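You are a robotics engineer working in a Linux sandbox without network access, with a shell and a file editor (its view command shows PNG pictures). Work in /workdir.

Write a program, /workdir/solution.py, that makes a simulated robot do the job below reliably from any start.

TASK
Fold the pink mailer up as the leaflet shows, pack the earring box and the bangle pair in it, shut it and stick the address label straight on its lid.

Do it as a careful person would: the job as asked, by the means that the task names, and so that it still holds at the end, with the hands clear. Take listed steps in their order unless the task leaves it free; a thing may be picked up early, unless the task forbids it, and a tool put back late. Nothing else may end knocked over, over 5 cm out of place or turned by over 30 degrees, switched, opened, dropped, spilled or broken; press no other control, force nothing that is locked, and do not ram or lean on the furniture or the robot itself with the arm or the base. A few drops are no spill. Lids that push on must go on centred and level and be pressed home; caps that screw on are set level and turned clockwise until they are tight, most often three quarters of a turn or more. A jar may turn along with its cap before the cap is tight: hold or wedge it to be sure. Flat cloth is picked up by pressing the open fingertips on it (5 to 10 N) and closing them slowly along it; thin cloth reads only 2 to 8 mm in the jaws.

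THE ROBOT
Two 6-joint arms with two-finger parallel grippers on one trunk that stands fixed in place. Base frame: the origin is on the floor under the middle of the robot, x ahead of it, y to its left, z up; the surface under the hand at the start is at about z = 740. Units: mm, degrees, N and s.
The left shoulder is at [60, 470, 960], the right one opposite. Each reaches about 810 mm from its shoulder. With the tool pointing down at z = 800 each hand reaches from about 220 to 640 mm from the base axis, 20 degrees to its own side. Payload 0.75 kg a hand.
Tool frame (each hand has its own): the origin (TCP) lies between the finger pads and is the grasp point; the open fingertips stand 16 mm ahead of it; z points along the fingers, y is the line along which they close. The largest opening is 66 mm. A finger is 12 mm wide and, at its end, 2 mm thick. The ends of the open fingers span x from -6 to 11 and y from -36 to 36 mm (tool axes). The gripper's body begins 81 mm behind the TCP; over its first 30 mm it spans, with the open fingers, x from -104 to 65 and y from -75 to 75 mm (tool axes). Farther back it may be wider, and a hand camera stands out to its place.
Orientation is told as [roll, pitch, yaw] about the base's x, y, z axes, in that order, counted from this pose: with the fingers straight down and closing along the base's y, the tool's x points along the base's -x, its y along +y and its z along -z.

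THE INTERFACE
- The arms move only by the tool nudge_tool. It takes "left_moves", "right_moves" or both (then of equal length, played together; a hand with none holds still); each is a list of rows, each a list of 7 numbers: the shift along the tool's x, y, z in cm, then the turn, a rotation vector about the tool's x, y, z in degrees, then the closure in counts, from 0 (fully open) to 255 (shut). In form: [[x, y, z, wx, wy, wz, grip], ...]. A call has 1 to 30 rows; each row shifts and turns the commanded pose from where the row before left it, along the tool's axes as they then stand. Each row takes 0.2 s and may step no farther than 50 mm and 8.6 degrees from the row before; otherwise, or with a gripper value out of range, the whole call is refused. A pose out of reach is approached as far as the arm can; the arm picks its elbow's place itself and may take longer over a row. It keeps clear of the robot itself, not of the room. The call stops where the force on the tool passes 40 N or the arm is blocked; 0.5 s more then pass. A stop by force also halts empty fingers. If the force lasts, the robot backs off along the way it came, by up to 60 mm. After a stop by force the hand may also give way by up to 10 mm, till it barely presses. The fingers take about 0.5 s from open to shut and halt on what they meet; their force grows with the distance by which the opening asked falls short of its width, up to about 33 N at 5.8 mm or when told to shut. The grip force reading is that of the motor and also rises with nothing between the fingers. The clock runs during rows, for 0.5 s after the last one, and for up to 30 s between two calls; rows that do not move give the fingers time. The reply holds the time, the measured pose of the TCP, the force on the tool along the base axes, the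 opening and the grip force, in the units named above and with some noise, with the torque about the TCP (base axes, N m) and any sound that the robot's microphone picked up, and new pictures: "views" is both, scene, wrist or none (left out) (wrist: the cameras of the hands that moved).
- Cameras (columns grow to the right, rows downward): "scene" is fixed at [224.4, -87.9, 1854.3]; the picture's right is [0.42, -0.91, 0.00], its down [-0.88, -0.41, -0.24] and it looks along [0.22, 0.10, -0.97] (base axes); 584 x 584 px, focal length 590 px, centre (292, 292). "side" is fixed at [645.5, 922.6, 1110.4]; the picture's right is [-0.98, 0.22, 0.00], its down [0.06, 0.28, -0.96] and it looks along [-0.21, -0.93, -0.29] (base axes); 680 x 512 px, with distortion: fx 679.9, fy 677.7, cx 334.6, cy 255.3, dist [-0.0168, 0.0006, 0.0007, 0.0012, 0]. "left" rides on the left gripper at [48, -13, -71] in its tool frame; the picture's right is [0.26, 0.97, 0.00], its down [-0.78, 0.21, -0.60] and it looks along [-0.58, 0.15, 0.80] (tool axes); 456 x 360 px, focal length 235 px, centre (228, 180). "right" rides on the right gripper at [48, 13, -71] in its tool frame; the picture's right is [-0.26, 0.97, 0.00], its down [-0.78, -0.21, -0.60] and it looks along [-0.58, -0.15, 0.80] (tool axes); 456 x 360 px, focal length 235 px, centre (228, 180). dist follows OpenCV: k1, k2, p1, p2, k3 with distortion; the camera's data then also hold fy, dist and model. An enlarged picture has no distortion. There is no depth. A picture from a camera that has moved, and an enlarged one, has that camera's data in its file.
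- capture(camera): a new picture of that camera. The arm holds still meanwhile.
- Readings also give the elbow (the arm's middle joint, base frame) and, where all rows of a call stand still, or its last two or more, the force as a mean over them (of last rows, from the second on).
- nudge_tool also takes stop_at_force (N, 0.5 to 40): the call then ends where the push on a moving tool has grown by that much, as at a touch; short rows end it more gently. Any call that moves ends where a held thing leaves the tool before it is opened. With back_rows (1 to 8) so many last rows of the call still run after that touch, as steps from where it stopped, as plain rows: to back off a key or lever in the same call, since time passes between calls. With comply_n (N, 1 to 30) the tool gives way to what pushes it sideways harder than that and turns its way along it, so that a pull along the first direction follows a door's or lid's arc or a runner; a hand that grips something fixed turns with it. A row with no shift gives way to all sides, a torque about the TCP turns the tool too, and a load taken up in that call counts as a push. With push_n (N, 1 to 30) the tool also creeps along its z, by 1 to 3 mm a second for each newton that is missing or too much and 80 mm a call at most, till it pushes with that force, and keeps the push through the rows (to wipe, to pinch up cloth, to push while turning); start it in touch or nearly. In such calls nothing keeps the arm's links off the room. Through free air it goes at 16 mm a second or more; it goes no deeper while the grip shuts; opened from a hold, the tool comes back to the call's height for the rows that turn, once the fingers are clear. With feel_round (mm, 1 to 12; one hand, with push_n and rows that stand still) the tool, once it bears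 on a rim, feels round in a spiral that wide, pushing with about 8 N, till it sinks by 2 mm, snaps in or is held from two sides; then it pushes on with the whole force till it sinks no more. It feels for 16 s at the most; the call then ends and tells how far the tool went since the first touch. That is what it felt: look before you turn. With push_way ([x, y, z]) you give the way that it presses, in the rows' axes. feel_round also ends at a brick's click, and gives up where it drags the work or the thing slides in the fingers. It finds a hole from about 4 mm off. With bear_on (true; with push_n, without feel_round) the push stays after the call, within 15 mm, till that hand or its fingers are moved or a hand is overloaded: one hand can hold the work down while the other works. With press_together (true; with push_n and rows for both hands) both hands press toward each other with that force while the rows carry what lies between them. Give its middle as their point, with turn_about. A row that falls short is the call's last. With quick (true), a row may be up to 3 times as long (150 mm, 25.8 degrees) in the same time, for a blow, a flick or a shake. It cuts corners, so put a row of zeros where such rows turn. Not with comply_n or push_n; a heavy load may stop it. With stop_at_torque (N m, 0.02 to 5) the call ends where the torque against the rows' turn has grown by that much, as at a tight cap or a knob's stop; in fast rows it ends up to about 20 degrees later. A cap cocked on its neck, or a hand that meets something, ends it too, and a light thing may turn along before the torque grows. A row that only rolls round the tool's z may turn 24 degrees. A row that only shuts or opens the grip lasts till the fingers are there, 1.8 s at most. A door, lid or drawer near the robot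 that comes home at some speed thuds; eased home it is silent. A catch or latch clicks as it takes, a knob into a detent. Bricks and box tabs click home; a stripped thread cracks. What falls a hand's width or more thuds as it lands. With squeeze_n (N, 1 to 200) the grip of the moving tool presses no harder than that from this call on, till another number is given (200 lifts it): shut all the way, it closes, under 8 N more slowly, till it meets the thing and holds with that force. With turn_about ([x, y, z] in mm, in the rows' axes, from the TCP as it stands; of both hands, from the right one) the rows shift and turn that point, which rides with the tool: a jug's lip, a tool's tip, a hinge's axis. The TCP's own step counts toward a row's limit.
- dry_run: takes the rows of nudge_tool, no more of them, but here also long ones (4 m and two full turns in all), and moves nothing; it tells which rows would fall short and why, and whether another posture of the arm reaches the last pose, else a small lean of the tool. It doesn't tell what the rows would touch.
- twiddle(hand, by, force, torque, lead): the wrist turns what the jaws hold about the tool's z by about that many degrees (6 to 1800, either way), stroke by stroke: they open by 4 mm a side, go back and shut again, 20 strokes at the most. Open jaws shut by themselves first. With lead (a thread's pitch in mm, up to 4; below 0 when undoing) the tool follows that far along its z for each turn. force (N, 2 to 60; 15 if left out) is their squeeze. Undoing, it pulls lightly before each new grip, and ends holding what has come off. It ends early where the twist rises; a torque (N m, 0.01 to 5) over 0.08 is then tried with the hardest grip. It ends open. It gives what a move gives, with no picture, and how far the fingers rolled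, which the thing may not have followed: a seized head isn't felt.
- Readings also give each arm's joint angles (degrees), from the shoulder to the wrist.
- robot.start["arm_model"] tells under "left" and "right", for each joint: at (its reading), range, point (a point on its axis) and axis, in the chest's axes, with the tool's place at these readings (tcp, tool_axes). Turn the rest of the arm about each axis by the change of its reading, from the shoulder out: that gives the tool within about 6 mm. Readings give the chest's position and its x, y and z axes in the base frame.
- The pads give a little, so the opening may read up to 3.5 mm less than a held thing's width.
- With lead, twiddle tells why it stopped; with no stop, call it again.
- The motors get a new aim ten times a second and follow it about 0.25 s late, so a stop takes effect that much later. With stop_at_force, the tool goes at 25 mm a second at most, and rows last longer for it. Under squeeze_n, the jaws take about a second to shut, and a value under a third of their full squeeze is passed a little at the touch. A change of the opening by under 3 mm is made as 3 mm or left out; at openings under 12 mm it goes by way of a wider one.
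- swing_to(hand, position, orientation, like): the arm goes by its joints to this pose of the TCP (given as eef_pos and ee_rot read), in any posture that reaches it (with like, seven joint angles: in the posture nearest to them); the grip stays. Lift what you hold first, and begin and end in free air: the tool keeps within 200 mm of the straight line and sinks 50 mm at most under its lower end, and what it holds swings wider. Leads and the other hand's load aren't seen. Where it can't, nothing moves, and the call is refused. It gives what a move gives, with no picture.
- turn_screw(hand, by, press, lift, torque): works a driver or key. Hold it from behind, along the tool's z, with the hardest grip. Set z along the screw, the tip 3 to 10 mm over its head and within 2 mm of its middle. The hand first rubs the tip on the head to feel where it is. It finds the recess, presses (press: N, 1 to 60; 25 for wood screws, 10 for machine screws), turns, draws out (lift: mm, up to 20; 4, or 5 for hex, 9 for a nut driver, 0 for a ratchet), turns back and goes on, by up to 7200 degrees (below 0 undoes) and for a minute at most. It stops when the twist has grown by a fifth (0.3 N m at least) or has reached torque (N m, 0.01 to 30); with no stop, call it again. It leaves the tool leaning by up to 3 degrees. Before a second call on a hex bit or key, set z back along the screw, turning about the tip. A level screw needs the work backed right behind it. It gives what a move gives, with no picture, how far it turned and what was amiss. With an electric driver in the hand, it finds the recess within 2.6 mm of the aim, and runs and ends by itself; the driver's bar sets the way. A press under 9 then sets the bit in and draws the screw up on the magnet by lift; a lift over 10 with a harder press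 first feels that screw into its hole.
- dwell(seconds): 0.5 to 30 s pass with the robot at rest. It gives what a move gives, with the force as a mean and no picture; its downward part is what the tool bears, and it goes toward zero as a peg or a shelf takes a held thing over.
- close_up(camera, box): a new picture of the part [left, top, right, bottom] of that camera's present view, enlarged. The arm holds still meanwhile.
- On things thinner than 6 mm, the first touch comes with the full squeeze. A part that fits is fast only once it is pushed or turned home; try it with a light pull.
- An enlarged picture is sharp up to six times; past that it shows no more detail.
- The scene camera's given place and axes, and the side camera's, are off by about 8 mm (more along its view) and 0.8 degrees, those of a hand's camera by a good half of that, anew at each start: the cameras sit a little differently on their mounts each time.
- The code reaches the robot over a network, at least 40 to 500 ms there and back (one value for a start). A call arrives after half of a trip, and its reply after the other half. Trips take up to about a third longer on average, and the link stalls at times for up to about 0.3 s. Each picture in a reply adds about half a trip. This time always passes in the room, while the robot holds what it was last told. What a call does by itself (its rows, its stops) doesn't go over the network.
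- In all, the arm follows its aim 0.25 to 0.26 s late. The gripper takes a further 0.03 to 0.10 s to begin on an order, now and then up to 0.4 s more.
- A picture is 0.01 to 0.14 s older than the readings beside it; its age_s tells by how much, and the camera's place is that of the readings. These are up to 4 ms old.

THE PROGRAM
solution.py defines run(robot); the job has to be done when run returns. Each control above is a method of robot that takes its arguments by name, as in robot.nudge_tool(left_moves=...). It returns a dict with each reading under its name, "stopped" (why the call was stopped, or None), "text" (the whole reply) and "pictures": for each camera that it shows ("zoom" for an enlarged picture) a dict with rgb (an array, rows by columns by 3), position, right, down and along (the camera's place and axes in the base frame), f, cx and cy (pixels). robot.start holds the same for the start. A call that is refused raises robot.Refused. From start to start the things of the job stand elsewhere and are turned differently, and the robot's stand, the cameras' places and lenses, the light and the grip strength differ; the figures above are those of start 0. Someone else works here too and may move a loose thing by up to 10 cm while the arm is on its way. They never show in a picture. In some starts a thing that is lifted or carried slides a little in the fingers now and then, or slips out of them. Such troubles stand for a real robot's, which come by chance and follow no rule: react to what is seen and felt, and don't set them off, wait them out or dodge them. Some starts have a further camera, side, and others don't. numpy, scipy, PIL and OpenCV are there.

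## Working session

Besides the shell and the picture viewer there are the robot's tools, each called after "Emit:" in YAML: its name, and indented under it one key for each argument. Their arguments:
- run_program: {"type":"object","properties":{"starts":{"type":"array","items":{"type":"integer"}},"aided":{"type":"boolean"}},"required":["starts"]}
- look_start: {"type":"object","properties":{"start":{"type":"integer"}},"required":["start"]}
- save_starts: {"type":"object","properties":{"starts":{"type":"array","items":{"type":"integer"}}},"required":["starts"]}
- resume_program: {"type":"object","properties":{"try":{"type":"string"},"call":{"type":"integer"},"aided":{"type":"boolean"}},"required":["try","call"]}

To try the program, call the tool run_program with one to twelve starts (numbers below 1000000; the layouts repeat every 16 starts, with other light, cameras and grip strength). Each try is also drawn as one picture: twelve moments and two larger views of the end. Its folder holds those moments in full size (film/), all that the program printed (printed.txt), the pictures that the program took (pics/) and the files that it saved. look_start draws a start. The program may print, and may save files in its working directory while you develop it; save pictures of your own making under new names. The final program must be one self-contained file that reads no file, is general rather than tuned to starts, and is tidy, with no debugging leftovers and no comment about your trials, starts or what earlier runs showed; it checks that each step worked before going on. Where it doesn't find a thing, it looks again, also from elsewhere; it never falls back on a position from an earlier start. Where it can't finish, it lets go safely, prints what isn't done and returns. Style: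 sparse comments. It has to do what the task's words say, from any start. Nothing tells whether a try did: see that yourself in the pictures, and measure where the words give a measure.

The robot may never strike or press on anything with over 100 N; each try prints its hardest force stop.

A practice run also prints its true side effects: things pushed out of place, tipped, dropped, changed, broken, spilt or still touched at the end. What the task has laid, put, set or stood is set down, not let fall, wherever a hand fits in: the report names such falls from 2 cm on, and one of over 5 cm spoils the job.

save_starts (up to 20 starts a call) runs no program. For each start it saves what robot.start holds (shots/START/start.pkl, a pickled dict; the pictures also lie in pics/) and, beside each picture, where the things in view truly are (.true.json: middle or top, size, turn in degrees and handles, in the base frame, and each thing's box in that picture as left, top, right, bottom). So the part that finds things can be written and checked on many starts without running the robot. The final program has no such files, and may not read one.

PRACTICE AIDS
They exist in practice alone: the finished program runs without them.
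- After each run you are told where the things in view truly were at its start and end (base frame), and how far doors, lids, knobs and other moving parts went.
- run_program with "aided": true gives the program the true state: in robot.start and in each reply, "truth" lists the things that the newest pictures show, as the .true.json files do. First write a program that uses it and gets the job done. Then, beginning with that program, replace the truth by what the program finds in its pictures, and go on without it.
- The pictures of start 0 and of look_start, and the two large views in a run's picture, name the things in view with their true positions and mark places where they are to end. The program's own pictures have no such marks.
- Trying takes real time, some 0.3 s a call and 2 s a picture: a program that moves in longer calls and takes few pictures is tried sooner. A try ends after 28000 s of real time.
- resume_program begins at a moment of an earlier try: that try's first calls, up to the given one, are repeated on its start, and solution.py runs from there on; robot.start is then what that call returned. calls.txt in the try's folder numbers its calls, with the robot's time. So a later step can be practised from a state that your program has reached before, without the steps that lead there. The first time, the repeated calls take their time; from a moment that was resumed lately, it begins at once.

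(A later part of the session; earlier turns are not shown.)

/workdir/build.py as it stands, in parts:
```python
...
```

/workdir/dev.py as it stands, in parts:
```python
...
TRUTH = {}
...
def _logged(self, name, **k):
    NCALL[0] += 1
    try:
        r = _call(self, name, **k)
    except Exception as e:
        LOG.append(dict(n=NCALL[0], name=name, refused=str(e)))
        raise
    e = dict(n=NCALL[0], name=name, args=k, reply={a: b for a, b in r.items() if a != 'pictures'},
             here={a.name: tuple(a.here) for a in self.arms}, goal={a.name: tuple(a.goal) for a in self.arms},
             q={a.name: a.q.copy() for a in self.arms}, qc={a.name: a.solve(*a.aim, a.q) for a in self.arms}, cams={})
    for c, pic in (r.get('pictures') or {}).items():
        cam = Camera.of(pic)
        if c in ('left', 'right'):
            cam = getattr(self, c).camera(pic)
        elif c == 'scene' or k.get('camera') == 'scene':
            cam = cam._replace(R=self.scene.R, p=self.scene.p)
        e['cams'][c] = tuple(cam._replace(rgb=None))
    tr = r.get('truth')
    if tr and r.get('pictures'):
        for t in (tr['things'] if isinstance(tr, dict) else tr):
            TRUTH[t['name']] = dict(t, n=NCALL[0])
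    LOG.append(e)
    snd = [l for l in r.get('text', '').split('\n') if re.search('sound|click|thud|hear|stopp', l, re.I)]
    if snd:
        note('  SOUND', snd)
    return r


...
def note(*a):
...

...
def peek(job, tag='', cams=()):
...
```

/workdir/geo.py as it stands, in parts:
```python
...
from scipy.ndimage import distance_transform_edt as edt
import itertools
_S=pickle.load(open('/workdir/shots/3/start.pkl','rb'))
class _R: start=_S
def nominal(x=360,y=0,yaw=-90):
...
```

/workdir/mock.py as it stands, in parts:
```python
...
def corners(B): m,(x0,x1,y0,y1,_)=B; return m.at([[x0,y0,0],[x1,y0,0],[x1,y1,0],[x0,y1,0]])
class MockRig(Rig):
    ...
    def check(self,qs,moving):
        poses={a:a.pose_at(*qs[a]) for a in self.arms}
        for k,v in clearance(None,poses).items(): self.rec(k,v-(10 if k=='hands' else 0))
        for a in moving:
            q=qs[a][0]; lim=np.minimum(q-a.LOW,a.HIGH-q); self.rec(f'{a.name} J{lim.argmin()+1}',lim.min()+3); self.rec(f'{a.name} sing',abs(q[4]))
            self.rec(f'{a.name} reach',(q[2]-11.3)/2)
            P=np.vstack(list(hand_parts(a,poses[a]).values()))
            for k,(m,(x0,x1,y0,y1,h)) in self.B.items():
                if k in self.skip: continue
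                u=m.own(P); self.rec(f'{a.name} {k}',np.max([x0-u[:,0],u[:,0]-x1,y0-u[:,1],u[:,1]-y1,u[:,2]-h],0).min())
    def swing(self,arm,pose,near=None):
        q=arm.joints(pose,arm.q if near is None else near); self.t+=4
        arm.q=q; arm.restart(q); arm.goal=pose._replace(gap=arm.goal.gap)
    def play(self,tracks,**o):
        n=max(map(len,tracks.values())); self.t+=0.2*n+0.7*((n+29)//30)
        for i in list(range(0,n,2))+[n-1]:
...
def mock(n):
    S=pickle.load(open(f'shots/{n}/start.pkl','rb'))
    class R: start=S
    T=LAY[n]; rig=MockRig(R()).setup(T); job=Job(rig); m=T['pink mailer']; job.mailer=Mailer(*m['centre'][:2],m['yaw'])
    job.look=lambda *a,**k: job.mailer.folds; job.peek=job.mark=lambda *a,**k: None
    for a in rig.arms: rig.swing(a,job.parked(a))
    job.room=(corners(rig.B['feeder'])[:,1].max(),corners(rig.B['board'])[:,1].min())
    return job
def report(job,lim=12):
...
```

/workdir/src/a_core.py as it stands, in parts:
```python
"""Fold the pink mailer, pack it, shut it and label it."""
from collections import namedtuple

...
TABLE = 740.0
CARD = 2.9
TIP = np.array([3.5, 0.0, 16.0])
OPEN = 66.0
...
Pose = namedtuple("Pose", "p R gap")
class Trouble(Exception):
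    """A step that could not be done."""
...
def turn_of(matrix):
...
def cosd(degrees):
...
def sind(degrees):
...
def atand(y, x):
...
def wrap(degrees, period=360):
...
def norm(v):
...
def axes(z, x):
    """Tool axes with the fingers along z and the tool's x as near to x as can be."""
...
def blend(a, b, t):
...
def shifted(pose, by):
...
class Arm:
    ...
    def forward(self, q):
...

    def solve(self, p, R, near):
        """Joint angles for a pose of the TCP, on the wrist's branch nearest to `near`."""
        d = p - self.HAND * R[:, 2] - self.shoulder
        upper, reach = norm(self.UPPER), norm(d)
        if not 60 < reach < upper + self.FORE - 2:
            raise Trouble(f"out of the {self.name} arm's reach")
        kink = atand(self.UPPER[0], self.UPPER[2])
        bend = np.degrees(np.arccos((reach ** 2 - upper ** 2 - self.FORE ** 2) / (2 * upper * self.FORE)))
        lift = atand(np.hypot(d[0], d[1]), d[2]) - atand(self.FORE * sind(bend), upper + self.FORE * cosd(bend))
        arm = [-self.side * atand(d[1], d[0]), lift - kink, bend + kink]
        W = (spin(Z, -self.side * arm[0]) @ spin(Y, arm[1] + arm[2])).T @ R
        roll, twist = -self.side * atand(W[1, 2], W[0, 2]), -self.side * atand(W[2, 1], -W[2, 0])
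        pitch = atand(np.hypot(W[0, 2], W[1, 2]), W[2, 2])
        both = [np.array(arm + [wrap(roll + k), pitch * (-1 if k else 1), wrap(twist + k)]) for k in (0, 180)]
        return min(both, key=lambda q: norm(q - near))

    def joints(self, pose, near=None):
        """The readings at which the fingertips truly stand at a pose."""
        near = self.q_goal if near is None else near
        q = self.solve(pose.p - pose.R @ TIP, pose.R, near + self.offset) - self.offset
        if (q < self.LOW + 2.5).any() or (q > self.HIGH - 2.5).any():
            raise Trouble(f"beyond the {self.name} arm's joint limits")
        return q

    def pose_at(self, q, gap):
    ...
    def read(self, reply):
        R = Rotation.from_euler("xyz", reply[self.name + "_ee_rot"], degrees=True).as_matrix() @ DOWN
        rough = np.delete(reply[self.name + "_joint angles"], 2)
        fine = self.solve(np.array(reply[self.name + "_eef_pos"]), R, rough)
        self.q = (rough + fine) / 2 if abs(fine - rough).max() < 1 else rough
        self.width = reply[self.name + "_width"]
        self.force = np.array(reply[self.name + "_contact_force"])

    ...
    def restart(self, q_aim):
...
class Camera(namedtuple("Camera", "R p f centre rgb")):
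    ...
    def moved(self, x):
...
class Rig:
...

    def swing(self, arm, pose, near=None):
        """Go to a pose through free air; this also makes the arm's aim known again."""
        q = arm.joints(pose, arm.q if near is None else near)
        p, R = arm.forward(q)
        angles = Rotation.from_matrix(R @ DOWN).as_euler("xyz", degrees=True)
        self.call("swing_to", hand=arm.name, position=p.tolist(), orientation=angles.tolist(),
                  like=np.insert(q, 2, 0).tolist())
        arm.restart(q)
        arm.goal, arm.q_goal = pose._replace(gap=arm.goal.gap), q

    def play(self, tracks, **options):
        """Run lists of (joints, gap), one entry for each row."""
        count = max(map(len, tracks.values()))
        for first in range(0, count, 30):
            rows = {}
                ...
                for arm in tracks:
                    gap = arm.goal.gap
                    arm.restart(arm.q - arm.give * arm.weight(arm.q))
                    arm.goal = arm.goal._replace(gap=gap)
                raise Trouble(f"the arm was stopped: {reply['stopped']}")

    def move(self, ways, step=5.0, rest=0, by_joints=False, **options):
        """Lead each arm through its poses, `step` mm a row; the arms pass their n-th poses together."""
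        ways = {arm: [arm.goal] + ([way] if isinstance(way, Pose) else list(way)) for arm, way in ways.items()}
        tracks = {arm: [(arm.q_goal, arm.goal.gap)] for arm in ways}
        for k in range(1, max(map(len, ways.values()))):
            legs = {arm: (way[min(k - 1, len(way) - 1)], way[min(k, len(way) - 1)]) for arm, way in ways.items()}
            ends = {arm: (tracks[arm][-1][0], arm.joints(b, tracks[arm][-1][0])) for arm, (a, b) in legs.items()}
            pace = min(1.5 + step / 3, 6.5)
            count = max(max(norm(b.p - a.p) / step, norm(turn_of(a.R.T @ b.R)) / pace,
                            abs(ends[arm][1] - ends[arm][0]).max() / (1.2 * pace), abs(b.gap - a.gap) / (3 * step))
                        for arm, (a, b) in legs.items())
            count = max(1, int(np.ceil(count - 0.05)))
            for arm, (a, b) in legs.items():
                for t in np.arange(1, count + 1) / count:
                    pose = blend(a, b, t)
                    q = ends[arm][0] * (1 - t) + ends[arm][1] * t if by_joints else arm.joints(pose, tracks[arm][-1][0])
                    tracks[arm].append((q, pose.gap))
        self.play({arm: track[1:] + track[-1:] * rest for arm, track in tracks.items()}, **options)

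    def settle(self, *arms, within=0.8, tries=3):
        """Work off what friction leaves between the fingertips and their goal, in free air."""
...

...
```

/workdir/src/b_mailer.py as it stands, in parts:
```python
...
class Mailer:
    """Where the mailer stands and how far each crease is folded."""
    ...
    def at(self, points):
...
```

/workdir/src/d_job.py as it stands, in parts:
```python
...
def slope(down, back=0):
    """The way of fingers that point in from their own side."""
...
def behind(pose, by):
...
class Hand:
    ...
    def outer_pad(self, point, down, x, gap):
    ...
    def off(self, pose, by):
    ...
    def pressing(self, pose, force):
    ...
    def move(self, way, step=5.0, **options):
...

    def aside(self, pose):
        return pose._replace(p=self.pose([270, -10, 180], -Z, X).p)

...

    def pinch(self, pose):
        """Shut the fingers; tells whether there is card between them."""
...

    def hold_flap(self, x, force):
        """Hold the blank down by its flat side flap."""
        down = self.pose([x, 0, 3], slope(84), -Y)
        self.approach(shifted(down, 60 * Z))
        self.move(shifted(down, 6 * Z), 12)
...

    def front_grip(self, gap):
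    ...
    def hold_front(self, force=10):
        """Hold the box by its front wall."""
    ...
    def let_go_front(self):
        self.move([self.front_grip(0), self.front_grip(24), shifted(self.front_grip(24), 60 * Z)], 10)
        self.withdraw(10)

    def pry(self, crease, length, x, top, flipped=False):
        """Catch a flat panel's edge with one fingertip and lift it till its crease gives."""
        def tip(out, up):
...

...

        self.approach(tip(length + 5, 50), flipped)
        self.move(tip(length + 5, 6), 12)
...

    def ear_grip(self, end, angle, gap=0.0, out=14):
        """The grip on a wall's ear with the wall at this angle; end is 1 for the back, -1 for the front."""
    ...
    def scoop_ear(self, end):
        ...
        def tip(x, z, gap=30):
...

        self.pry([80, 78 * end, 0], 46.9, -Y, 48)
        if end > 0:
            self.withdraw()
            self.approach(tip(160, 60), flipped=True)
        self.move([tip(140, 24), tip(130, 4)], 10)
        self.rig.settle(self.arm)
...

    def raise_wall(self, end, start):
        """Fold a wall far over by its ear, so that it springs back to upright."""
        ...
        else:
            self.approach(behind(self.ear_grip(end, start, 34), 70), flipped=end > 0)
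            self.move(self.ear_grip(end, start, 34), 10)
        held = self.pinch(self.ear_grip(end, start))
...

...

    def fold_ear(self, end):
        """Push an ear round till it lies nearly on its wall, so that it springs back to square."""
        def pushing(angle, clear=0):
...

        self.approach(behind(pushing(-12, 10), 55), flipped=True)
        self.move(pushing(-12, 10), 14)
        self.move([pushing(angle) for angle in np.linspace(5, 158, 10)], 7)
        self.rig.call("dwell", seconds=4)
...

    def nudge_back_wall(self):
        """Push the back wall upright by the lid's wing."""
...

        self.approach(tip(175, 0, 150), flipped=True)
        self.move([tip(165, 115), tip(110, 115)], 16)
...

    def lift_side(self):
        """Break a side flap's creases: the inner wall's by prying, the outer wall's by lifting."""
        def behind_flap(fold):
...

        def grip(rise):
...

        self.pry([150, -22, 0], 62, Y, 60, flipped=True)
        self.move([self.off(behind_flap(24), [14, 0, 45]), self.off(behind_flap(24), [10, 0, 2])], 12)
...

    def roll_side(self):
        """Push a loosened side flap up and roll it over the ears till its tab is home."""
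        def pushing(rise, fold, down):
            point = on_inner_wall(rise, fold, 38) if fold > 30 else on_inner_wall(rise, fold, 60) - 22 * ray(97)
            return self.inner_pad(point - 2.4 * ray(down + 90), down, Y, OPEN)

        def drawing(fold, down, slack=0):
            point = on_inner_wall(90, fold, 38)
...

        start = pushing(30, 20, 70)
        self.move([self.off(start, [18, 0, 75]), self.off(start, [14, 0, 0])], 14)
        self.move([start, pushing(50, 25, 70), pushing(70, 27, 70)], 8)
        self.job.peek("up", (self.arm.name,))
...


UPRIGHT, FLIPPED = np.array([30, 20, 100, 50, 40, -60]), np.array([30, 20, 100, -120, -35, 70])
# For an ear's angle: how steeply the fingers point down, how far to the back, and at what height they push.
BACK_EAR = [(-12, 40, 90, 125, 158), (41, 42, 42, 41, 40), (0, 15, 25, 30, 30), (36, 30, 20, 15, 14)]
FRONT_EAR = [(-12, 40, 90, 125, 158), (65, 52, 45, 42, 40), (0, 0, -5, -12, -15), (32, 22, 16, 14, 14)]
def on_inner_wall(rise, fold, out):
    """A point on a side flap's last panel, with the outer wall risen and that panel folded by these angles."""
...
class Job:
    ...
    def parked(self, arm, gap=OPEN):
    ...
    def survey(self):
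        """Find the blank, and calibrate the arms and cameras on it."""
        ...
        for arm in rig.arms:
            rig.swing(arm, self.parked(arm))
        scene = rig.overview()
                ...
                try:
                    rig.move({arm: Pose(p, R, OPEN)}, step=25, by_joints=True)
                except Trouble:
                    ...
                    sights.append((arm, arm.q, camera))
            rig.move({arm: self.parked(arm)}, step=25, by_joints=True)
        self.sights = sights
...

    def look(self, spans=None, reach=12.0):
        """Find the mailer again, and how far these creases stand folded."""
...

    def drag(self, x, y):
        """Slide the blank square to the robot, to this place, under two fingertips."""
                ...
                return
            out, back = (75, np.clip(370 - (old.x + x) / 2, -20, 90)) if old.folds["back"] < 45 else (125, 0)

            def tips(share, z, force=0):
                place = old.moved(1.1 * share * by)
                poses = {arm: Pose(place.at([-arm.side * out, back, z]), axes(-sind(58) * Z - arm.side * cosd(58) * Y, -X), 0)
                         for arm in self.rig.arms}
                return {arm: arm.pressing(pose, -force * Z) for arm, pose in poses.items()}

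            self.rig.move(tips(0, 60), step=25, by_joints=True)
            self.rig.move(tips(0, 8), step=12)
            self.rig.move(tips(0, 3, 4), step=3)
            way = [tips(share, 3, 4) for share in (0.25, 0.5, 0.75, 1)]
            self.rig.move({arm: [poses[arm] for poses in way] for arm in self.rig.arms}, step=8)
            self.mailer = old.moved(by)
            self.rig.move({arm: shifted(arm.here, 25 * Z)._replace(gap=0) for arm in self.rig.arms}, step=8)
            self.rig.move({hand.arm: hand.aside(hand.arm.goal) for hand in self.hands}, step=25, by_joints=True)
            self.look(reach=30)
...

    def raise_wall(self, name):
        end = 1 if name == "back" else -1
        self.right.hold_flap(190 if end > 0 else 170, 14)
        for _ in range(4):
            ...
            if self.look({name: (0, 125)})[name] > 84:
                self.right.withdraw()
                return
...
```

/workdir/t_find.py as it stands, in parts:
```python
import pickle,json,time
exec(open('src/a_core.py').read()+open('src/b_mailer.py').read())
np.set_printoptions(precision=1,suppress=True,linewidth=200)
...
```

```bash
cd /workdir && python3 - <<'EOF'
s=open('src/a_core.py').read()
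s=s.replace('''    def solve(self, p, R, near):
        """Joint angles for a pose of the TCP, on the wrist's branch nearest to `near`."""
        d = p - self.HAND * R[:, 2] - self.shoulder
''','''    def wrist_to(self, point):
        """The first three joints' angles that bring the wrist to this point."""
        d = point - self.shoulder
''')
s=s.replace('''        arm = [-self.side * atand(d[1], d[0]), lift - kink, bend + kink]
''','''        return [-self.side * atand(d[1], d[0]), lift - kink, bend + kink]

    def solve(self, p, R, branch):
        """Joint angles for a pose of the TCP, with the wrist bent to the side that the branch's sign tells."""
        arm = self.wrist_to(p - self.HAND * R[:, 2])
''')
s=s.replace('''        both = [np.array(arm + [wrap(roll + k), pitch * (-1 if k else 1), wrap(twist + k)]) for k in (0, 180)]
        return min(both, key=lambda q: norm(q - near))

    def joints(self, pose, near=None):
        """The readings at which the fingertips truly stand at a pose."""
        near = self.q_goal if near is None else near
        q = self.solve(pose.p - pose.R @ TIP, pose.R, near + self.offset) - self.offset
        if (q < self.LOW + 2.5).any() or (q > self.HIGH - 2.5).any():
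            raise Trouble(f"beyond the {self.name} arm's joint limits")
        return q
''','''        return np.array(arm + ([roll, pitch, twist] if branch > 0 else [wrap(roll + 180), -pitch, wrap(twist + 180)]))

    def joints(self, pose, branch=None):
        """The readings at which the fingertips truly stand at a pose."""
        q = self.solve(pose.p - pose.R @ TIP, pose.R, branch or self.q_goal[4]) - self.offset
        if self.slack(q) < 2.5:
            raise Trouble(f"beyond the {self.name} arm's joint limits")
        return q

    def slack(self, q):
        return np.minimum(q - self.LOW, self.HIGH - q).min()

    def branch_for(self, poses):
        """The wrist's branch on which the hand can pass through these poses, the present one if it will do."""
        def margin(branch):
            q = np.array([self.solve(pose.p - pose.R @ TIP, pose.R, branch) for pose in poses]) - self.offset
            return self.slack(np.unwrap(q, period=360, axis=0))

        present = np.sign(self.q_goal[4])
        return present if margin(present) > min(25, margin(-present)) else -present
''')
s=s.replace("self.solve(np.array(reply[self.name + \"_eef_pos\"]), R, rough)","self.solve(np.array(reply[self.name + \"_eef_pos\"]), R, rough[4])")
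s=s.replace('''    def swing(self, arm, pose, near=None):
        """Go to a pose through free air; this also makes the arm's aim known again."""
        q = arm.joints(pose, arm.q if near is None else near)
''','''    def swing(self, arm, q):
        """Go to these joint angles through free air; this also makes the arm's aim known again."""
''')
s=s.replace('''        arm.restart(q)
        arm.goal, arm.q_goal = pose._replace(gap=arm.goal.gap), q
''','''        gap = arm.goal.gap
        arm.restart(q)
        arm.goal, arm.q_goal = arm.pose_at(q, gap), q
''')
a=s.index('    def move(self, ways'); b=s.index('    def settle(')
s=s[:a]+'''    def move(self, ways, step=5.0, rest=0, by_joints=False, **options):
        """Lead each arm through its poses, `step` mm a row; the arms pass their n-th poses together."""
        ways = {arm: [arm.goal] + ([way] if isinstance(way, Pose) else list(way)) for arm, way in ways.items()}
        tracks = {arm: [(arm.q_goal, arm.goal.gap)] for arm in ways}
        pace = min(1.5 + step / 3, 6.5)
        for k in range(1, max(map(len, ways.values()))):
            legs = {arm: (way[min(k - 1, len(way) - 1)], way[min(k, len(way) - 1)]) for arm, way in ways.items()}
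            ends = {arm: (tracks[arm][-1][0], arm.joints(b)) for arm, (a, b) in legs.items()}
            count = max(max(norm(b.p - a.p) / step, norm(turn_of(a.R.T @ b.R)) / pace,
                            abs(ends[arm][1] - ends[arm][0]).max() / (1.2 * pace), abs(b.gap - a.gap) / (3 * step))
                        for arm, (a, b) in legs.items())
            count = max(1, int(np.ceil(count - 0.05)))
            for arm, (a, b) in legs.items():
                for t in np.arange(1, count + 1) / count:
                    pose = blend(a, b, t)
                    q = ends[arm][0] * (1 - t) + ends[arm][1] * t if by_joints else arm.joints(pose)
                    self.extend(arm, tracks[arm], q, pose.gap)
        self.play({arm: track[1:] + track[-1:] * rest for arm, track in tracks.items()}, **options)

'''+s[b:]
s=s.replace('''                    self.extend(arm, tracks[arm], q, pose.gap)
''','''                    if abs(q - tracks[arm][-1][0]).max() > 60:
                        raise Trouble(f"the {arm.name} wrist would have to flip")
                    tracks[arm].append((q, pose.gap))
''')
s=s.replace('''    def settle(self''','''    def travel(self, goals):
        """Take each arm through free air, by its joints, to these (joint angles, gap)."""
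        def fits(count):
            for arm, (q, _) in goals.items():
                way = [arm.forward(at) for at in np.linspace(arm.q_goal, q, count + 1)]
                if any(norm(b[0] - a[0]) > 30 or norm(turn_of(a[1].T @ b[1])) > 6.8 for a, b in zip(way, way[1:])):
                    return False
            return True

        least = max(int(abs(q - arm.q_goal).max() / 9) + 1 for arm, (q, _) in goals.items())
        count = next(count for count in itertools.count(least) if fits(count))
        self.play({arm: [(at, gap) for at in np.linspace(arm.q_goal, q, count + 1)[1:]] for arm, (q, gap) in goals.items()})

    def settle(self''')
s=s.replace('rest=0, by_joints=False, **options','rest=0, **options').replace("q = ends[arm][0] * (1 - t) + ends[arm][1] * t if by_joints else arm.joints(pose)","q = arm.joints(pose)")
s=s.replace('''            ends = {arm: (tracks[arm][-1][0], arm.joints(b)) for arm, (a, b) in legs.items()}
''','').replace('''abs(ends[arm][1] - ends[arm][0]).max() / (1.2 * pace), abs(b.gap - a.gap) / (3 * step))''','''abs(arm.joints(b) - tracks[arm][-1][0]).max() / (1.2 * pace), abs(b.gap - a.gap) / (3 * step))''')
s=s.replace('from collections import','import itertools\nfrom collections import')
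open('src/a_core.py','w').write(s)

s=open('dev.py').read()
s=s.replace("a.solve(*a.aim, a.q)","a.solve(*a.aim, a.q[4])")
open('dev.py','w').write(s)

s=open('src/d_job.py').read()
a=s.index('    def aside('); b=s.index('    def pinch(')
s=s[:a]+'''    def aside(self, q):
        """These joint angles with the wrist moved high beside the mailer."""
        return np.r_[self.arm.wrist_to([320, self.job.mailer.y - 420 * self.s, TABLE + 390]), q[3:]]

    def prepare(self, poses):
        """Turn the wrist, clear of the mailer, so that the hand can pass through these poses; gives the first's joints."""
        arm = self.arm
        q = arm.joints(poses[0], arm.branch_for(poses))
        flips = q[4] * arm.q_goal[4] < 0
        if flips or abs(q - arm.q_goal)[3:].max() > 75:
            if norm((arm.q_goal - self.aside(q))[:3]) > 15:
                self.rig.travel({arm: (self.aside(arm.q_goal), arm.goal.gap)})
            if flips:
                self.rig.swing(arm, self.aside(q))
            else:
                self.rig.travel({arm: (self.aside(q), poses[0].gap)})
        return q

    def approach(self, *poses):
        self.rig.travel({self.arm: (self.prepare(poses), poses[0].gap)})

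    def withdraw(self, back=50):
        if back:
            self.move(behind(self.arm.goal, back), 12)
        self.rig.travel({self.arm: (self.aside(self.arm.q_goal), self.arm.goal.gap)})

'''+s[b:]
s=s.replace("down = self.pose([x, 0, 3], slope(84), -Y)","down = self.pose([x, 0, 3], slope(88), -X)")
s=s.replace("self.withdraw(10)","self.withdraw(0)")
s=s.replace("def pry(self, crease, length, x, top, flipped=False):","def pry(self, crease, length, x, top, then=()):")
s=s.replace("self.approach(tip(length + 5, 50), flipped)","self.approach(tip(length + 5, 50), tip(length, 0), *then)")
s=s.replace('''        self.pry([80, 78 * end, 0], 46.9, -Y, 48)
        if end > 0:
            self.withdraw()
            self.approach(tip(160, 60), flipped=True)
''','''        roll = [self.ear_grip(end, angle) for angle in range(0, 170, 33)]
        self.pry([80, 78 * end, 0], 46.9, -Y, 48, roll if end < 0 else ())
        self.move(tip(150, 55), 12)
        self.approach(tip(150, 55), *roll)
''')
s=s.replace("self.approach(behind(self.ear_grip(end, start, 34), 70), flipped=end > 0)","""self.approach(behind(self.ear_grip(end, start, 34), 70),
                          *[self.ear_grip(end, angle) for angle in np.linspace(start, 166, 4)])""")
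s=s.replace("self.approach(behind(pushing(-12, 10), 55), flipped=True)\n","way = [pushing(angle) for angle in np.linspace(5, 158, 10)]\n        self.approach(behind(pushing(-12, 10), 55), *way)\n")
s=s.replace("self.move([pushing(angle) for angle in np.linspace(5, 158, 10)], 7)","self.move(way, 7)")
s=s.replace("self.approach(tip(175, 0, 150), flipped=True)","self.approach(tip(175, 0, 150), tip(165, 115), tip(110, 48))")
s=s.replace("self.pry([150, -22, 0], 62, Y, 60, flipped=True)","self.pry([150, -22, 0], 62, Y, 60, [grip(0), grip(75)])")
s=s.replace("UPRIGHT, FLIPPED = np.array([30, 20, 100, 50, 40, -60]), np.array([30, 20, 100, -120, -35, 70])\n","")
s=s.replace("(0, 15, 25, 30, 30)","(0, 12, 20, 24, 24)")
s=s.replace("rig.swing(arm, self.parked(arm))","rig.swing(arm, arm.joints(self.parked(arm)))")
s=s.replace("rig.move({arm: Pose(p, R, OPEN)}, step=25, by_joints=True)","rig.travel({arm: (arm.joints(Pose(p, R, OPEN)), OPEN)})")
s=s.replace("rig.move({arm: self.parked(arm)}, step=25, by_joints=True)","rig.travel({arm: (arm.joints(self.parked(arm)), OPEN)})")
a=s.index('            def tips(share'); b=s.index('            self.rig.move(tips(0, 8)')
s=s[:a]+'''            def tips(share, z, force=0):
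                place = old.moved(1.1 * share * by)
                poses = {arm: Pose(place.at([-arm.side * out, back, z]), axes(-sind(down) * Z - arm.side * cosd(down) * Y, -arm.side * Y), 0)
                         for arm, down in zip(self.rig.arms, (65, 85))}
                return {arm: arm.pressing(pose, -force * Z) if force else pose for arm, pose in poses.items()}

            self.rig.travel({hand.arm: (hand.prepare([tips(0, 60)[hand.arm]]), 0) for hand in self.hands})
'''+s[b:]
s=s.replace("self.rig.move({hand.arm: hand.aside(hand.arm.goal) for hand in self.hands}, step=25, by_joints=True)","self.rig.travel({hand.arm: (hand.aside(hand.arm.q_goal), 0) for hand in self.hands})")
s=s.replace("self.right.hold_flap(190 if end > 0 else 170, 14)","self.right.hold_flap(192, 14)")
s=s.replace('''    def drag(self''','''    def lane(self, x, wish, left, right):
        """The y nearest to the wish where the mailer, at x, has this much room on either side for a hand."""
        def room(points, wide, band):
            return np.where(abs(points[:, 0] - x) < band, wide, 140 if self.mailer.folds["back"] < 45 else 0)

        low = (self.feeder[:, 1] + room(self.feeder, right, right / 3)).max()
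        high = min((self.board[:, 1] - room(self.board, left, 65)).min(),
                   (self.goods[:, 1] - room(self.goods, left + 70, 160)).min())
        return np.clip(wish, low, high) if low < high else (low + high) / 2

    def drag(self''')
open('src/d_job.py','w').write(s)

s=open('mock.py').read()
s=s.replace('''    def swing(self,arm,pose,near=None):
        q=arm.joints(pose,arm.q if near is None else near); self.t+=4
        arm.q=q; arm.restart(q); arm.goal=pose._replace(gap=arm.goal.gap)''','''    def swing(self,arm,q):
        self.t+=4; self.swings=getattr(self,'swings',0)+1; g=arm.goal.gap
        arm.q=q; arm.restart(q); arm.goal=arm.pose_at(q,g)''')
s=s.replace("rig.swing(a,job.parked(a))","rig.swing(a,a.joints(job.parked(a)))")
s=s.replace("    job.room=(corners(rig.B['feeder'])[:,1].max(),corners(rig.B['board'])[:,1].min())\n","""    ring=lambda c: np.vstack([np.linspace(a,b,12) for a,b in zip(c,np.roll(c,-1,0))])
    job.feeder,job.board=ring(corners(rig.B['feeder'])),ring(corners(rig.B['board'])); job.goods=np.array([T[k]['centre'] for k in ('earring box','bangle pair')])
""")
open('mock.py','w').write(s)
EOF
cat > t1.py <<'EOF'
from mock import *
for n in (map(int,sys.argv[1:]) if sys.argv[1:] else range(16)):
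    job=mock(n); rig=job.rig; L,R=job.hands; ys=[]
    try:
        rig.phase='drag'; ys.append(job.lane(305,0,236,234)); job.drag(305,ys[-1])
        rig.phase='back'; job.raise_wall('back')
        rig.phase='drag2'; ys.append(job.lane(360,0,236,234)); job.drag(360,ys[-1])
        rig.phase='front'; job.raise_wall('front')
        for H,O in ((L,R),(R,L)):
            t=H.arm.name[0]
            rig.phase='hold'+t; O.hold_front()
            if H is R:
                ys.append(job.lane(360,20,110,310)); job.mailer=Mailer(360,ys[-1],-90,job.mailer.folds); O.move(O.front_grip(0))
            rig.phase='bear'+t; H.fold_ear(1); rig.phase='fear'+t; H.fold_ear(-1)
            rig.phase='nudge'+t; H.nudge_back_wall()
            rig.phase='lift'+t; H.lift_side()
            rig.phase='roll'+t; H.roll_side(); O.let_go_front()
    except Trouble as e: print('TROUBLE',rig.phase,e,traceback.extract_tb(sys.exc_info()[2])[1].line)
    print(n,np.round(ys),f't={rig.t:.0f} sw={rig.swings}',report(job,10))
EOF
time python3 t1.py
```

```text
TROUBLE liftl beyond the left arm's joint limits 
0 [0. 0.] t=288 sw=6 front: R label=10
TROUBLE liftl beyond the left arm's joint limits 
1 [0. 0.] t=286 sw=6 front: R feeder=10, R label=10
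TROUBLE liftl beyond the left arm's joint limits 
2 [0. 0.] t=289 sw=6 
TROUBLE liftl beyond the left arm's joint limits 
3 [0. 0.] t=287 sw=6 
TROUBLE liftr beyond the right arm's joint limits 
4 [-66. -63.  21.] t=426 sw=8 drag: L bangle=8 | drag2: L bangle=7 | front: R feeder=1, L bangle=9 | liftl: L board=8, L bangle=8 | rolll: L bangle=4
TROUBLE liftl beyond the left arm's joint limits 
5 [17. 17.] t=287 sw=6 front: R feeder=2, R label=9
TROUBLE rollr beyond the right arm's joint limits 
6 [-36. -41.  29.] t=433 sw=8 liftl: L J6=8 | rolll: L J6=8 | liftr: R J6=6
TROUBLE liftr beyond the right arm's joint limits 
7 [-53. -53.  27.] t=424 sw=8 drag2: L bangle=7
TROUBLE liftl beyond the left arm's joint limits 
8 [ 0. -7.] t=287 sw=6 front: R label=10
TROUBLE liftl beyond the left arm's joint limits 
9 [0. 0.] t=288 sw=6 drag: L bangle=8 | front: R label=10
TROUBLE liftl beyond the left arm's joint limits 
10 [-10. -10.] t=285 sw=6 liftl: L board=1
11 [ 10.  26. 109.] t=452 sw=7 front: R feeder=9, R label=9 | liftl: L J4=8 | rolll: L J4=7 | holdr: L J4=8
TROUBLE liftr beyond the right arm's joint limits 
12 [-36. -36.  20.] t=421 sw=8 drag2: L box=10 | liftl: L board=4, L J6=7 | rolll: L J6=7
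TROUBLE liftl beyond the left arm's joint limits 
13 [0. 0.] t=288 sw=6 front: R label=10
14 [  0.  39. 115.] t=452 sw=7 drag: R feeder=10 | front: R feeder=8, R label=8 | liftl: L J4=8 | rolll: L J4=7 | holdr: L J4=9
TROUBLE liftr beyond the right arm's joint limits 
15 [ -76. -129.   -3.] t=430 sw=10 drag: L J2=7 | bearl: L sing=9
real	0m45.224s
user	0m45.294s
sys	0m0.080s
```

```bash
cd /workdir && cat > t2.py <<'EOF'
from geo import *
for y0 in (-140,-60,0,40):
    j=nominal(360,y0); H=j.left; a=H.arm
    def grip(rise):
        down = 70 + rise / 7.5
        return H.outer_pad(on_inner_wall(rise, down - rise, 38), down, Y, CARD)
    P={'pry':H.outer_pad(np.array([217,-22,50]),75,Y,66),'pry0':H.outer_pad(np.array([212,-22,0]),75,Y,66),'g0':grip(0),'g75':grip(75),'beh':H.pose([220,-22,100],slope(70),Y),'roll':H.pose([120,-22,80],slope(67),Y),'sq':H.pose([80.5,-22,30],slope(80),Y),'up':H.pose([95,-22,110],slope(80),Y)}
    for k,p in P.items():
        print(y0,k,*[np.round(a.solve(p.p-p.R@TIP,p.R,b)).astype(int)[3*(b<0):] for b in (1,-1)])
EOF
python3 t2.py
```

```text
-140 pry [  53   33   92   13   44 -135] [-167  -44   45]
-140 pry0 [  54   40   91   14   38 -137] [-166  -38   43]
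-140 g0 [  53   36   92   20   37 -141] [-160  -37   39]
-140 g75 [  59   43   62    6   66 -122] [-174  -66   58]
-140 beh [  49   23  102   20   42 -144] [-160  -42   36]
-140 roll [  56   37   82   19   43 -136] [-161  -43   44]
-140 sq [  61   55   54    6   62 -121] [-174  -62   59]
-140 up [  60   46   56    5   69 -121] [-175  -69   59]
-60 pry [  46   24  108   17   38 -146] [-163  -38   34]
-60 pry0 [  47   31  108   20   31 -149] [-160  -31   31]
-60 g0 [  47   28  109   27   32 -155] [-153  -32   25]
-60 g75 [  54   30   86    7   56 -129] [-173  -56   51]
-60 beh [  41   14  116   24   39 -157] [-156  -39   23]
-60 roll [  50   27  101   25   37 -148] [-155  -37   32]
-60 sq [  56   41   82    7   49 -128] [-173  -49   52]
-60 up [  55   32   82    7   58 -128] [-173  -58   52]
0 pry [  40   18  118   20   35 -156] [-160  -35   24]
0 pry0 [  40   26  118   25   28 -161] [-155  -28   19]
0 g0 [  40   22  119   32   30 -167] [-148  -30   13]
0 g75 [  50   22   99    8   51 -135] [-172  -51   45]
0 beh [  33    9  124   27   39 -167] [-153  -39   13]
0 roll [  44   20  112   29   35 -158] [-151  -35   22]
0 sq [  52   34   96    9   42 -134] [-171  -42   46]
0 up [  51   23   96    8   53 -134] [-172  -53   46]
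40 pry [  35   15  124   22   34 -163] [-158  -34   17]
40 pry0 [  35   24  124   28   26 -170] [-152  -26   10]
40 g0 [  35   19  124   35   29 -175] [-145  -29    5]
40 g75 [  46   18  107    9   49 -140] [-171  -49   40]
40 beh [  26    6  128   28   40 -175] [-152  -40    5]
40 roll [  39   17  118   32   34 -166] [-148  -34   14]
40 sq [  49   30  105   11   39 -139] [-169  -39   41]
40 up [  47   19  104    9   50 -138] [-171  -50   42]
```

```bash
cd /workdir && python3 - <<'EOF'
s=open('src/a_core.py').read()
s=s.replace('''        """The readings at which the fingertips truly stand at a pose."""
        q = self.solve(pose.p - pose.R @ TIP, pose.R, branch or self.q_goal[4]) - self.offset
        if self.slack(q) < 2.5:
            raise Trouble(f"beyond the {self.name} arm's joint limits")
        return q
''','''        """The readings at which the fingertips truly stand at a pose; at a joint's limit the hand's turn gives a little."""
        q = self.solve(pose.p - pose.R @ TIP, pose.R, branch or self.q_goal[4]) - self.offset
        if self.slack(q) < -8:
            raise Trouble(f"beyond the {self.name} arm's joint limits")
        for _ in range(6 if self.slack(q) < 2 else 0):
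            q = np.clip(q, self.LOW + 2, self.HIGH - 2)
            R = self.pose_at(q, 0).R
            q[:3] = self.wrist_to(pose.p - R @ (TIP + self.HAND * Z)) - self.offset[:3]
        return q
''')
s=s.replace("> 30 or norm(turn_of(a[1].T @ b[1])) > 6.8","> 36 or norm(turn_of(a[1].T @ b[1])) > 7.2")
open('src/a_core.py','w').write(s)
s=open('src/d_job.py').read()
s=s.replace("self.pry([150, -22, 0], 62, Y, 60, [grip(0), grip(75)])","self.pry([150, -22, 0], 62, Y, 60, [self.off(behind_flap(24), [14, 0, 45]), grip(0), grip(75)])")
s=s.replace("self.approach(shifted(down, 60 * Z))","self.approach(shifted(down, 90 * Z))")
s=s.replace("self.right.withdraw()","self.right.withdraw(110)")
s=s.replace("(65, 85)","(72, 85)").replace("tips(0, 60)","tips(0, 70)").replace("shifted(arm.here, 25 * Z)","shifted(arm.here, 50 * Z)").replace("for arm in self.rig.arms}, step=8)\n            self.rig.travel","for arm in self.rig.arms}, step=14)\n            self.rig.travel")
s=s.replace('''        self.move(behind(self.arm.goal, back), 12)''','''        self.move(behind(self.arm.goal, back), 16)''')
open('src/d_job.py','w').write(s)
EOF
sed -i 's/job.lane(305,0,236,234)/job.lane(305,-20,242,234)/; s/job.lane(360,0,236,234)/job.lane(360,-20,242,234)/' t1.py; sed -i 's/lim.min()+3)/lim.min()+7.5)/' mock.py; time python3 t1.py
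```

```text
0 [-20. -20.  62.] t=451 sw=8 liftl: L J6=10 | rolll: L J6=10
1 [-20.  -8.  76.] t=450 sw=8 front: R label=10 | liftl: L J6=10 | rolll: L J6=10
2 [-20. -18.  65.] t=453 sw=8 liftl: L J6=10 | rolll: L J6=10
3 [-20. -20.  39.] t=445 sw=8 liftl: L J6=10 | rolll: L J6=10
4 [-69. -66.  21.] t=449 sw=8 front: R feeder=-2 | liftl: L board=9, L bangle=10 | rolll: L bangle=4 | liftr: R J6=10 | rollr: R J6=10
5 [17. 17. 93.] t=438 sw=7 front: R feeder=2, R label=9 | liftr: R feeder=9 | rollr: R feeder=4
6 [-42. -47.  29.] t=446 sw=8 rollr: R J6=10
7 [-59. -57.  27.] t=447 sw=8 liftr: R J6=10 | rollr: R J6=10
8 [-20. -20.  56.] t=449 sw=8 liftl: L J6=10 | rolll: L J6=10
9 [-20. -20.  54.] t=450 sw=8 front: R feeder=4 | liftl: L J6=10 | rolll: L J6=10
10 [-20. -20.  20.] t=443 sw=8 liftl: L board=6, L J6=10 | rolll: L J6=10 | liftr: R J6=10 | rollr: R J6=10
11 [ 10.  26. 109.] t=439 sw=7 front: R feeder=9, R label=9
12 [-42. -42.  20.] t=447 sw=8 liftl: L board=8 | liftr: R J6=10 | rollr: R J6=10
13 [-20. -20.  55.] t=449 sw=8 front: R feeder=3 | liftl: L J6=10 | rolll: L J6=10 | liftr: R feeder=9 | rollr: R feeder=4
14 [-20.  39. 115.] t=439 sw=7 front: R feeder=8, R label=8
TROUBLE drag out of the left arm's reach 
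15 [-82.] t=8 sw=2 
real	0m52.902s
user	0m52.937s
sys	0m0.093s
```

```bash
cd /workdir && python3 - <<'EOF'
s=open('src/d_job.py').read()
s=s.replace("else (125, 0)","else (160, 0)")
a=s.index("                poses = {arm: Pose(place.at("); b=s.index("                return {arm: arm.pressing")
s=s[:a]+'''                poses = {self.rig.left: Pose(place.at([-out, back, z]), axes([0, -cosd(58), -sind(58)], -X), 0),
                         self.rig.right: Pose(place.at([out, back, z]), axes([0, cosd(85), -sind(85)], Y), 0)}
'''+s[b:]
s=s.replace('''        def pushing(rise, fold, down):
''','''        def pushing(rise, fold, down, gap=OPEN):
''').replace("down, Y, OPEN)\n\n        def drawing","down, Y, gap)\n\n        def drawing").replace("start = pushing(30, 20, 70)","start = pushing(30, 20, 70, 36)")
s=s.replace("pushing(50, 25, 70), pushing(70","pushing(50, 25, 70, 56), pushing(70")
open('src/d_job.py','w').write(s)
EOF
sed -i 's/110,310/110,318/' t1.py; python3 t1.py 4 5 15
cat > x/e20.py <<'EOF'
def true_room(job):
    T={t['name']:t for t in job.rig.robot.start['truth']} if not isinstance(job.rig.robot.start['truth'],dict) else {t['name']:t for t in job.rig.robot.start['truth']['things']}
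    T=T|TRUTH
    b,g,l=T['earring box'],T['bangle pair'],T['address label']; mid=(np.array(b['centre'])+g['centre'])/2
    def ring(m,x0,x1,y0,y1):
        c=m.at([[x0,y0,0],[x1,y0,0],[x1,y1,0],[x0,y1,0]]); return np.vstack([np.linspace(a,b,12) for a,b in zip(c,np.roll(c,-1,0))])
    job.board=ring(Mailer(mid[0],mid[1],g['yaw']),-60,60,-100,100); job.feeder=ring(Mailer(*l['centre'][:2],l['yaw']),-60,60,-5,113); job.goods=np.array([b['centre'],g['centre']])
def experiment(job):
    L,R=job.hands
    job.survey(); note('sights',len(job.sights),job.rig.left.offset,job.rig.right.offset); job.sights=None; true_room(job); job.mark('survey')
    job.drag(305,job.lane(305,-20,242,234)); job.mark('placed')
    job.raise_wall('back'); job.mark('back')
    job.drag(360,job.lane(360,-20,242,234)); job.mark('placed2')
    job.raise_wall('front'); job.mark('front')
    R.hold_front(); job.peek('held')
    L.fold_ear(1); L.fold_ear(-1); L.withdraw(0); job.look({'back':(65,100),('back ear',-1):(40,130),('front ear',-1):(40,130)}); job.mark('ears')
    L.nudge_back_wall(); job.peek('nudged',('side',))
    note('held',L.lift_side()); job.peek('lifted',('side',)); job.mark('lifted')
    L.roll_side(); job.peek('end',('side','scene'))
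EOF
python3 build.py x/e20.py
```

```text
4 [-69. -66.  29.] t=438 sw=8 drag2: L bangle=9 | front: R feeder=-2 | liftl: L board=9, L bangle=10
5 [ 17.  17. 101.] t=427 sw=7 front: R feeder=2, R label=9
15 [ -82. -135.   -3.] t=452 sw=10 bearl: L sing=8 | liftr: R J6=10 | rollr: R J6=10
```

Emit:
run_program:
  starts: [3,4]
  aided: true

```text
start 3: the program ran to its end; ended at 302 s after 135 calls; force stops 1, the hardest at 43 N; side effects: mailer front is still touched; mailer left front ear is still touched; picture: runs/032_start3/film.png
truly, at the start (base frame, mm): pink mailer middle [362.0, 34.0, 741.0], turned -92.0 degrees; earring box middle [585.0, 383.0, 760.0], turned -49.0 degrees; pink mailer inside top [366.0, 33.0, 743.0], turned -92.0 degrees; bangle pair middle [499.0, 322.0, 761.0], turned -55.0 degrees; address label middle [447.0, -332.0, 815.0], turned -85.0 degrees; pink mailer left inner wall middle [369.0, 217.0, 741.0], turned to -0.0 degrees (shut 90.0, open 0.0); pink mailer left wall top middle [368.0, 183.0, 741.0], turned to -0.0 degrees (shut 90.0, open 0.0); pink mailer left outer wall middle [366.0, 148.0, 741.0], turned to -0.0 degrees (shut 90.0, open 0.0); pink mailer left front ear middle [284.0, 139.0, 741.0], turned to -0.0 degrees (shut 90.0, open 0.0); pink mailer left back ear middle [447.0, 133.0, 741.0], turned to 0.0 degrees (shut 90.0, open 0.0); pink mailer left lid wing middle [530.0, 122.0, 741.0], turned to 0.0 degrees (shut 90.0, open 0.0); pink mailer front wall middle [279.0, 37.0, 741.0], turned to 0.0 degrees (shut 90.0, open 0.0); pink mailer right front ear middle [277.0, -66.0, 741.0], turned to -0.0 degrees (shut 90.0, open 0.0); pink mailer back wall middle [445.0, 30.0, 741.0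], turned to -0.0 degrees (shut 90.0, open 0.0); order board middle [540.0, 351.0, 745.0], turned -55.0 degrees; pink mailer right outer wall middle [358.0, -81.0, 741.0], turned to -0.0 degrees (shut 90.0, open 0.0)
truly, at the end (base frame, mm): pink mailer middle [364.0, -35.0, 742.0], turned -91.0 degrees; earring box middle [585.0, 383.0, 760.0], turned -49.0 degrees; pink mailer inside top [368.0, -35.0, 743.0], turned -91.0 degrees; bangle pair middle [499.0, 322.0, 761.0], turned -55.0 degrees; address label middle [447.0, -332.0, 815.0], turned -85.0 degrees; pink mailer left front ear middle [327.0, 65.0, 771.0], turned to 31.6 degrees (shut 90.0, open 0.0); pink mailer front wall middle [313.0, -34.0, 773.0], turned to 92.2 degrees (shut 90.0, open 0.0); pink mailer right front ear middle [305.0, -135.0, 772.0], turned to -18.1 degrees (shut 90.0, open 0.0); pink mailer left outer wall middle [365.0, 80.0, 742.0], turned to 0.0 degrees (shut 90.0, open 0.0); pink mailer left wall top middle [366.0, 115.0, 742.0], turned to 1.2 degrees (shut 90.0, open 0.0); pink mailer left inner wall middle [367.0, 149.0, 742.0], turned to 0.2 degrees (shut 90.0, open 0.0); pink mailer left back ear middle [418.0, 67.0, 772.0], turned to 3.0 degrees (shut 90.0, open 0.0); pink mailer right outer wall middle [362.0, -150.0, 742.0], turned to 0.7 degrees (shut 90.0, open 0.0); pink mailer left lid wing middle [426.0, 59.0, 854.0], turned to 0.0 degrees (shut 90.0, open 0.0); pink mailer back wall middle [418.0, -36.0, 773.0], turned to 85.6 degrees (shut 90.0, open 0.0); pink mailer right back ear middle [420.0, -138.0, 771.0], turned to -11.4 degrees (shut 90.0, open 0.0)
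truly, parts that move: pink mailer left inner wall turns from 90 (shut) to 0 (open) degrees: -0 at the start, -0 to 0.3 on the way, 0.2 at the end; pink mailer left wall top turns from 90 (shut) to 0 (open) degrees: -0 at the start, -0.3 to 1.5 on the way, 1.2 at the end; pink mailer left outer wall turns from 90 (shut) to 0 (open) degrees: -0 at the start, -0.9 to 2.7 on the way, 0 at the end; pink mailer left front ear turns from 90 (shut) to 0 (open) degrees: -0 at the start, -43.6 to 54.1 on the way, 31.6 at the end; pink mailer left back ear turns from 90 (shut) to 0 (open) degrees: 0 at the start, -41.4 to 50.8 on the way, 3 at the end; pink mailer left lid wing turns from 90 (shut) to 0 (open) degrees: 0 at the start, 0 to 0 on the way, 0 at the end; pink mailer front wall turns from 90 (shut) to 0 (open) degrees: 0 at the start, 0 to 148.2 on the way, 92.2 at the end; pink mailer right front ear turns from 90 (shut) to 0 (open) degrees: -0 at the start, -36.3 to 2.3 on the way, -18.1 at the end
py", line 320, in move
    self.play({arm: track[1:] + track[-1:] * rest for arm, track in tracks.items()}, **options)
    ~~~~~~~~~^^^^^^^^^^^^^^^^^^^^^^^^^^^^^^^^^^^^^^^^^^^^^^^^^^^^^^^^^^^^^^^^^^^^^^^^^^^^^^^^^^
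  File "solution.py", line 1221, in _checked
    return _play(self, tracks, **k)
  File "solution.py", line 300, in play
    raise Trouble(f"the arm was stopped: {reply['stopped']}")
<run_path>.Trouble: the arm was stopped: stopped in row 12 (left hand): the force on the tool passed its limit at 43 N (the readings are from after the stop); the commanded pose is now the measured one

start 4: the program ran to its end; ended at 395 s after 184 calls; force stops 0; side effects: mailer front is still touched; picture: runs/032_start4/film.png
truly, at the start (base frame, mm): pink mailer middle [250.0, -43.0, 741.0], turned -66.0 degrees; earring box middle [342.0, 339.0, 760.0], turned 7.0 degrees; pink mailer inside top [254.0, -41.0, 743.0], turned -66.0 degrees; bangle pair middle [344.0, 234.0, 761.0], turned 1.0 degrees; address label middle [310.0, -379.0, 815.0], turned -73.0 degrees; pink mailer right back ear middle [367.0, -103.0, 741.0], turned to 0.0 degrees (shut 90.0, open 0.0); pink mailer right outer wall middle [297.0, -148.0, 741.0], turned to -0.0 degrees (shut 90.0, open 0.0); pink mailer right wall top middle [312.0, -180.0, 741.0], turned to -0.0 degrees (shut 90.0, open 0.0); pink mailer right inner wall middle [326.0, -211.0, 741.0], turned to -0.0 degrees (shut 90.0, open 0.0); pink mailer back wall middle [326.0, -9.0, 741.0], turned to -0.0 degrees (shut 90.0, open 0.0); pink mailer right lid wing middle [439.0, -62.0, 741.0], turned to 0.0 degrees (shut 90.0, open 0.0); pink mailer right front ear middle [218.0, -170.0, 741.0], turned to -0.0 degrees (shut 90.0, open 0.0); pink mailer lid middle [400.0, 24.0, 741.0], turned to -0.0 degrees (shut 90.0, open 0.0); pink mailer front wall middle [175.0, -77.0, 741.0], turned to 0.0 degrees (shut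 90.0, open 0.0); pink mailer left back ear middle [283.0, 84.0, 741.0], turned to 0.0 degrees (shut 90.0, open 0.0); pink mailer left outer wall middle [203.0, 62.0, 741.0], turned to -0.0 degrees (shut 90.0, open 0.0)
truly, at the end (base frame, mm): pink mailer middle [361.0, -62.0, 742.0], turned -91.0 degrees; earring box middle [342.0, 339.0, 760.0], turned 7.0 degrees; pink mailer inside top [365.0, -62.0, 743.0], turned -91.0 degrees; bangle pair middle [344.0, 234.0, 761.0], turned 1.0 degrees; address label middle [310.0, -379.0, 815.0], turned -73.0 degrees; pink mailer front wall middle [309.0, -62.0, 773.0], turned to 90.0 degrees (shut 90.0, open 0.0); pink mailer right front ear middle [302.0, -163.0, 772.0], turned to -17.2 degrees (shut 90.0, open 0.0); pink mailer right outer wall middle [360.0, -177.0, 742.0], turned to 0.7 degrees (shut 90.0, open 0.0); pink mailer back wall middle [416.0, -62.0, 773.0], turned to 83.9 degrees (shut 90.0, open 0.0); pink mailer right back ear middle [420.0, -164.0, 771.0], turned to -13.2 degrees (shut 90.0, open 0.0); pink mailer right wall top middle [360.0, -212.0, 742.0], turned to -0.1 degrees (shut 90.0, open 0.0); pink mailer lid middle [423.0, -63.0, 854.0], turned to 0.9 degrees (shut 90.0, open 0.0); pink mailer right lid wing middle [422.0, -158.0, 854.0], turned to 0.3 degrees (shut 90.0, open 0.0); pink mailer left back ear middle [394.0, 20.0, 774.0], turned to 82.8 degrees (shut 90.0, open 0.0); pink mailer left inner wall middle [362.0, 38.0, 816.0], turned to 40.3 degrees (shut 90.0, open 0.0); pink mailer right inner wall middle [359.0, -246.0, 743.0], turned to 0.1 degrees (shut 90.0, open 0.0)
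truly, parts that move: pink mailer right back ear turns from 90 (shut) to 0 (open) degrees: 0 at the start, -28.7 to 1.2 on the way, -13.2 at the end; pink mailer right outer wall turns from 90 (shut) to 0 (open) degrees: -0 at the start, -9.4 to 6.2 on the way, 0.7 at the end; pink mailer right wall top turns from 90 (shut) to 0 (open) degrees: -0 at the start, -0.6 to 2.7 on the way, -0.1 at the end; pink mailer right inner wall turns from 90 (shut) to 0 (open) degrees: -0 at the start, -0 to 4 on the way, 0.1 at the end; pink mailer back wall turns from 90 (shut) to 0 (open) degrees: -0 at the start, -0.1 to 146.4 on the way, 83.9 at the end; pink mailer right lid wing turns from 90 (shut) to 0 (open) degrees: 0 at the start, 0 to 0.4 on the way, 0.3 at the end; pink mailer right front ear turns from 90 (shut) to 0 (open) degrees: -0 at the start, -35.1 to 2.3 on the way, -17.2 at the end; pink mailer lid turns from 90 (shut) to 0 (open) degrees: -0 at the start, -0 to 2.1 on the way, 0.9 at the end
```

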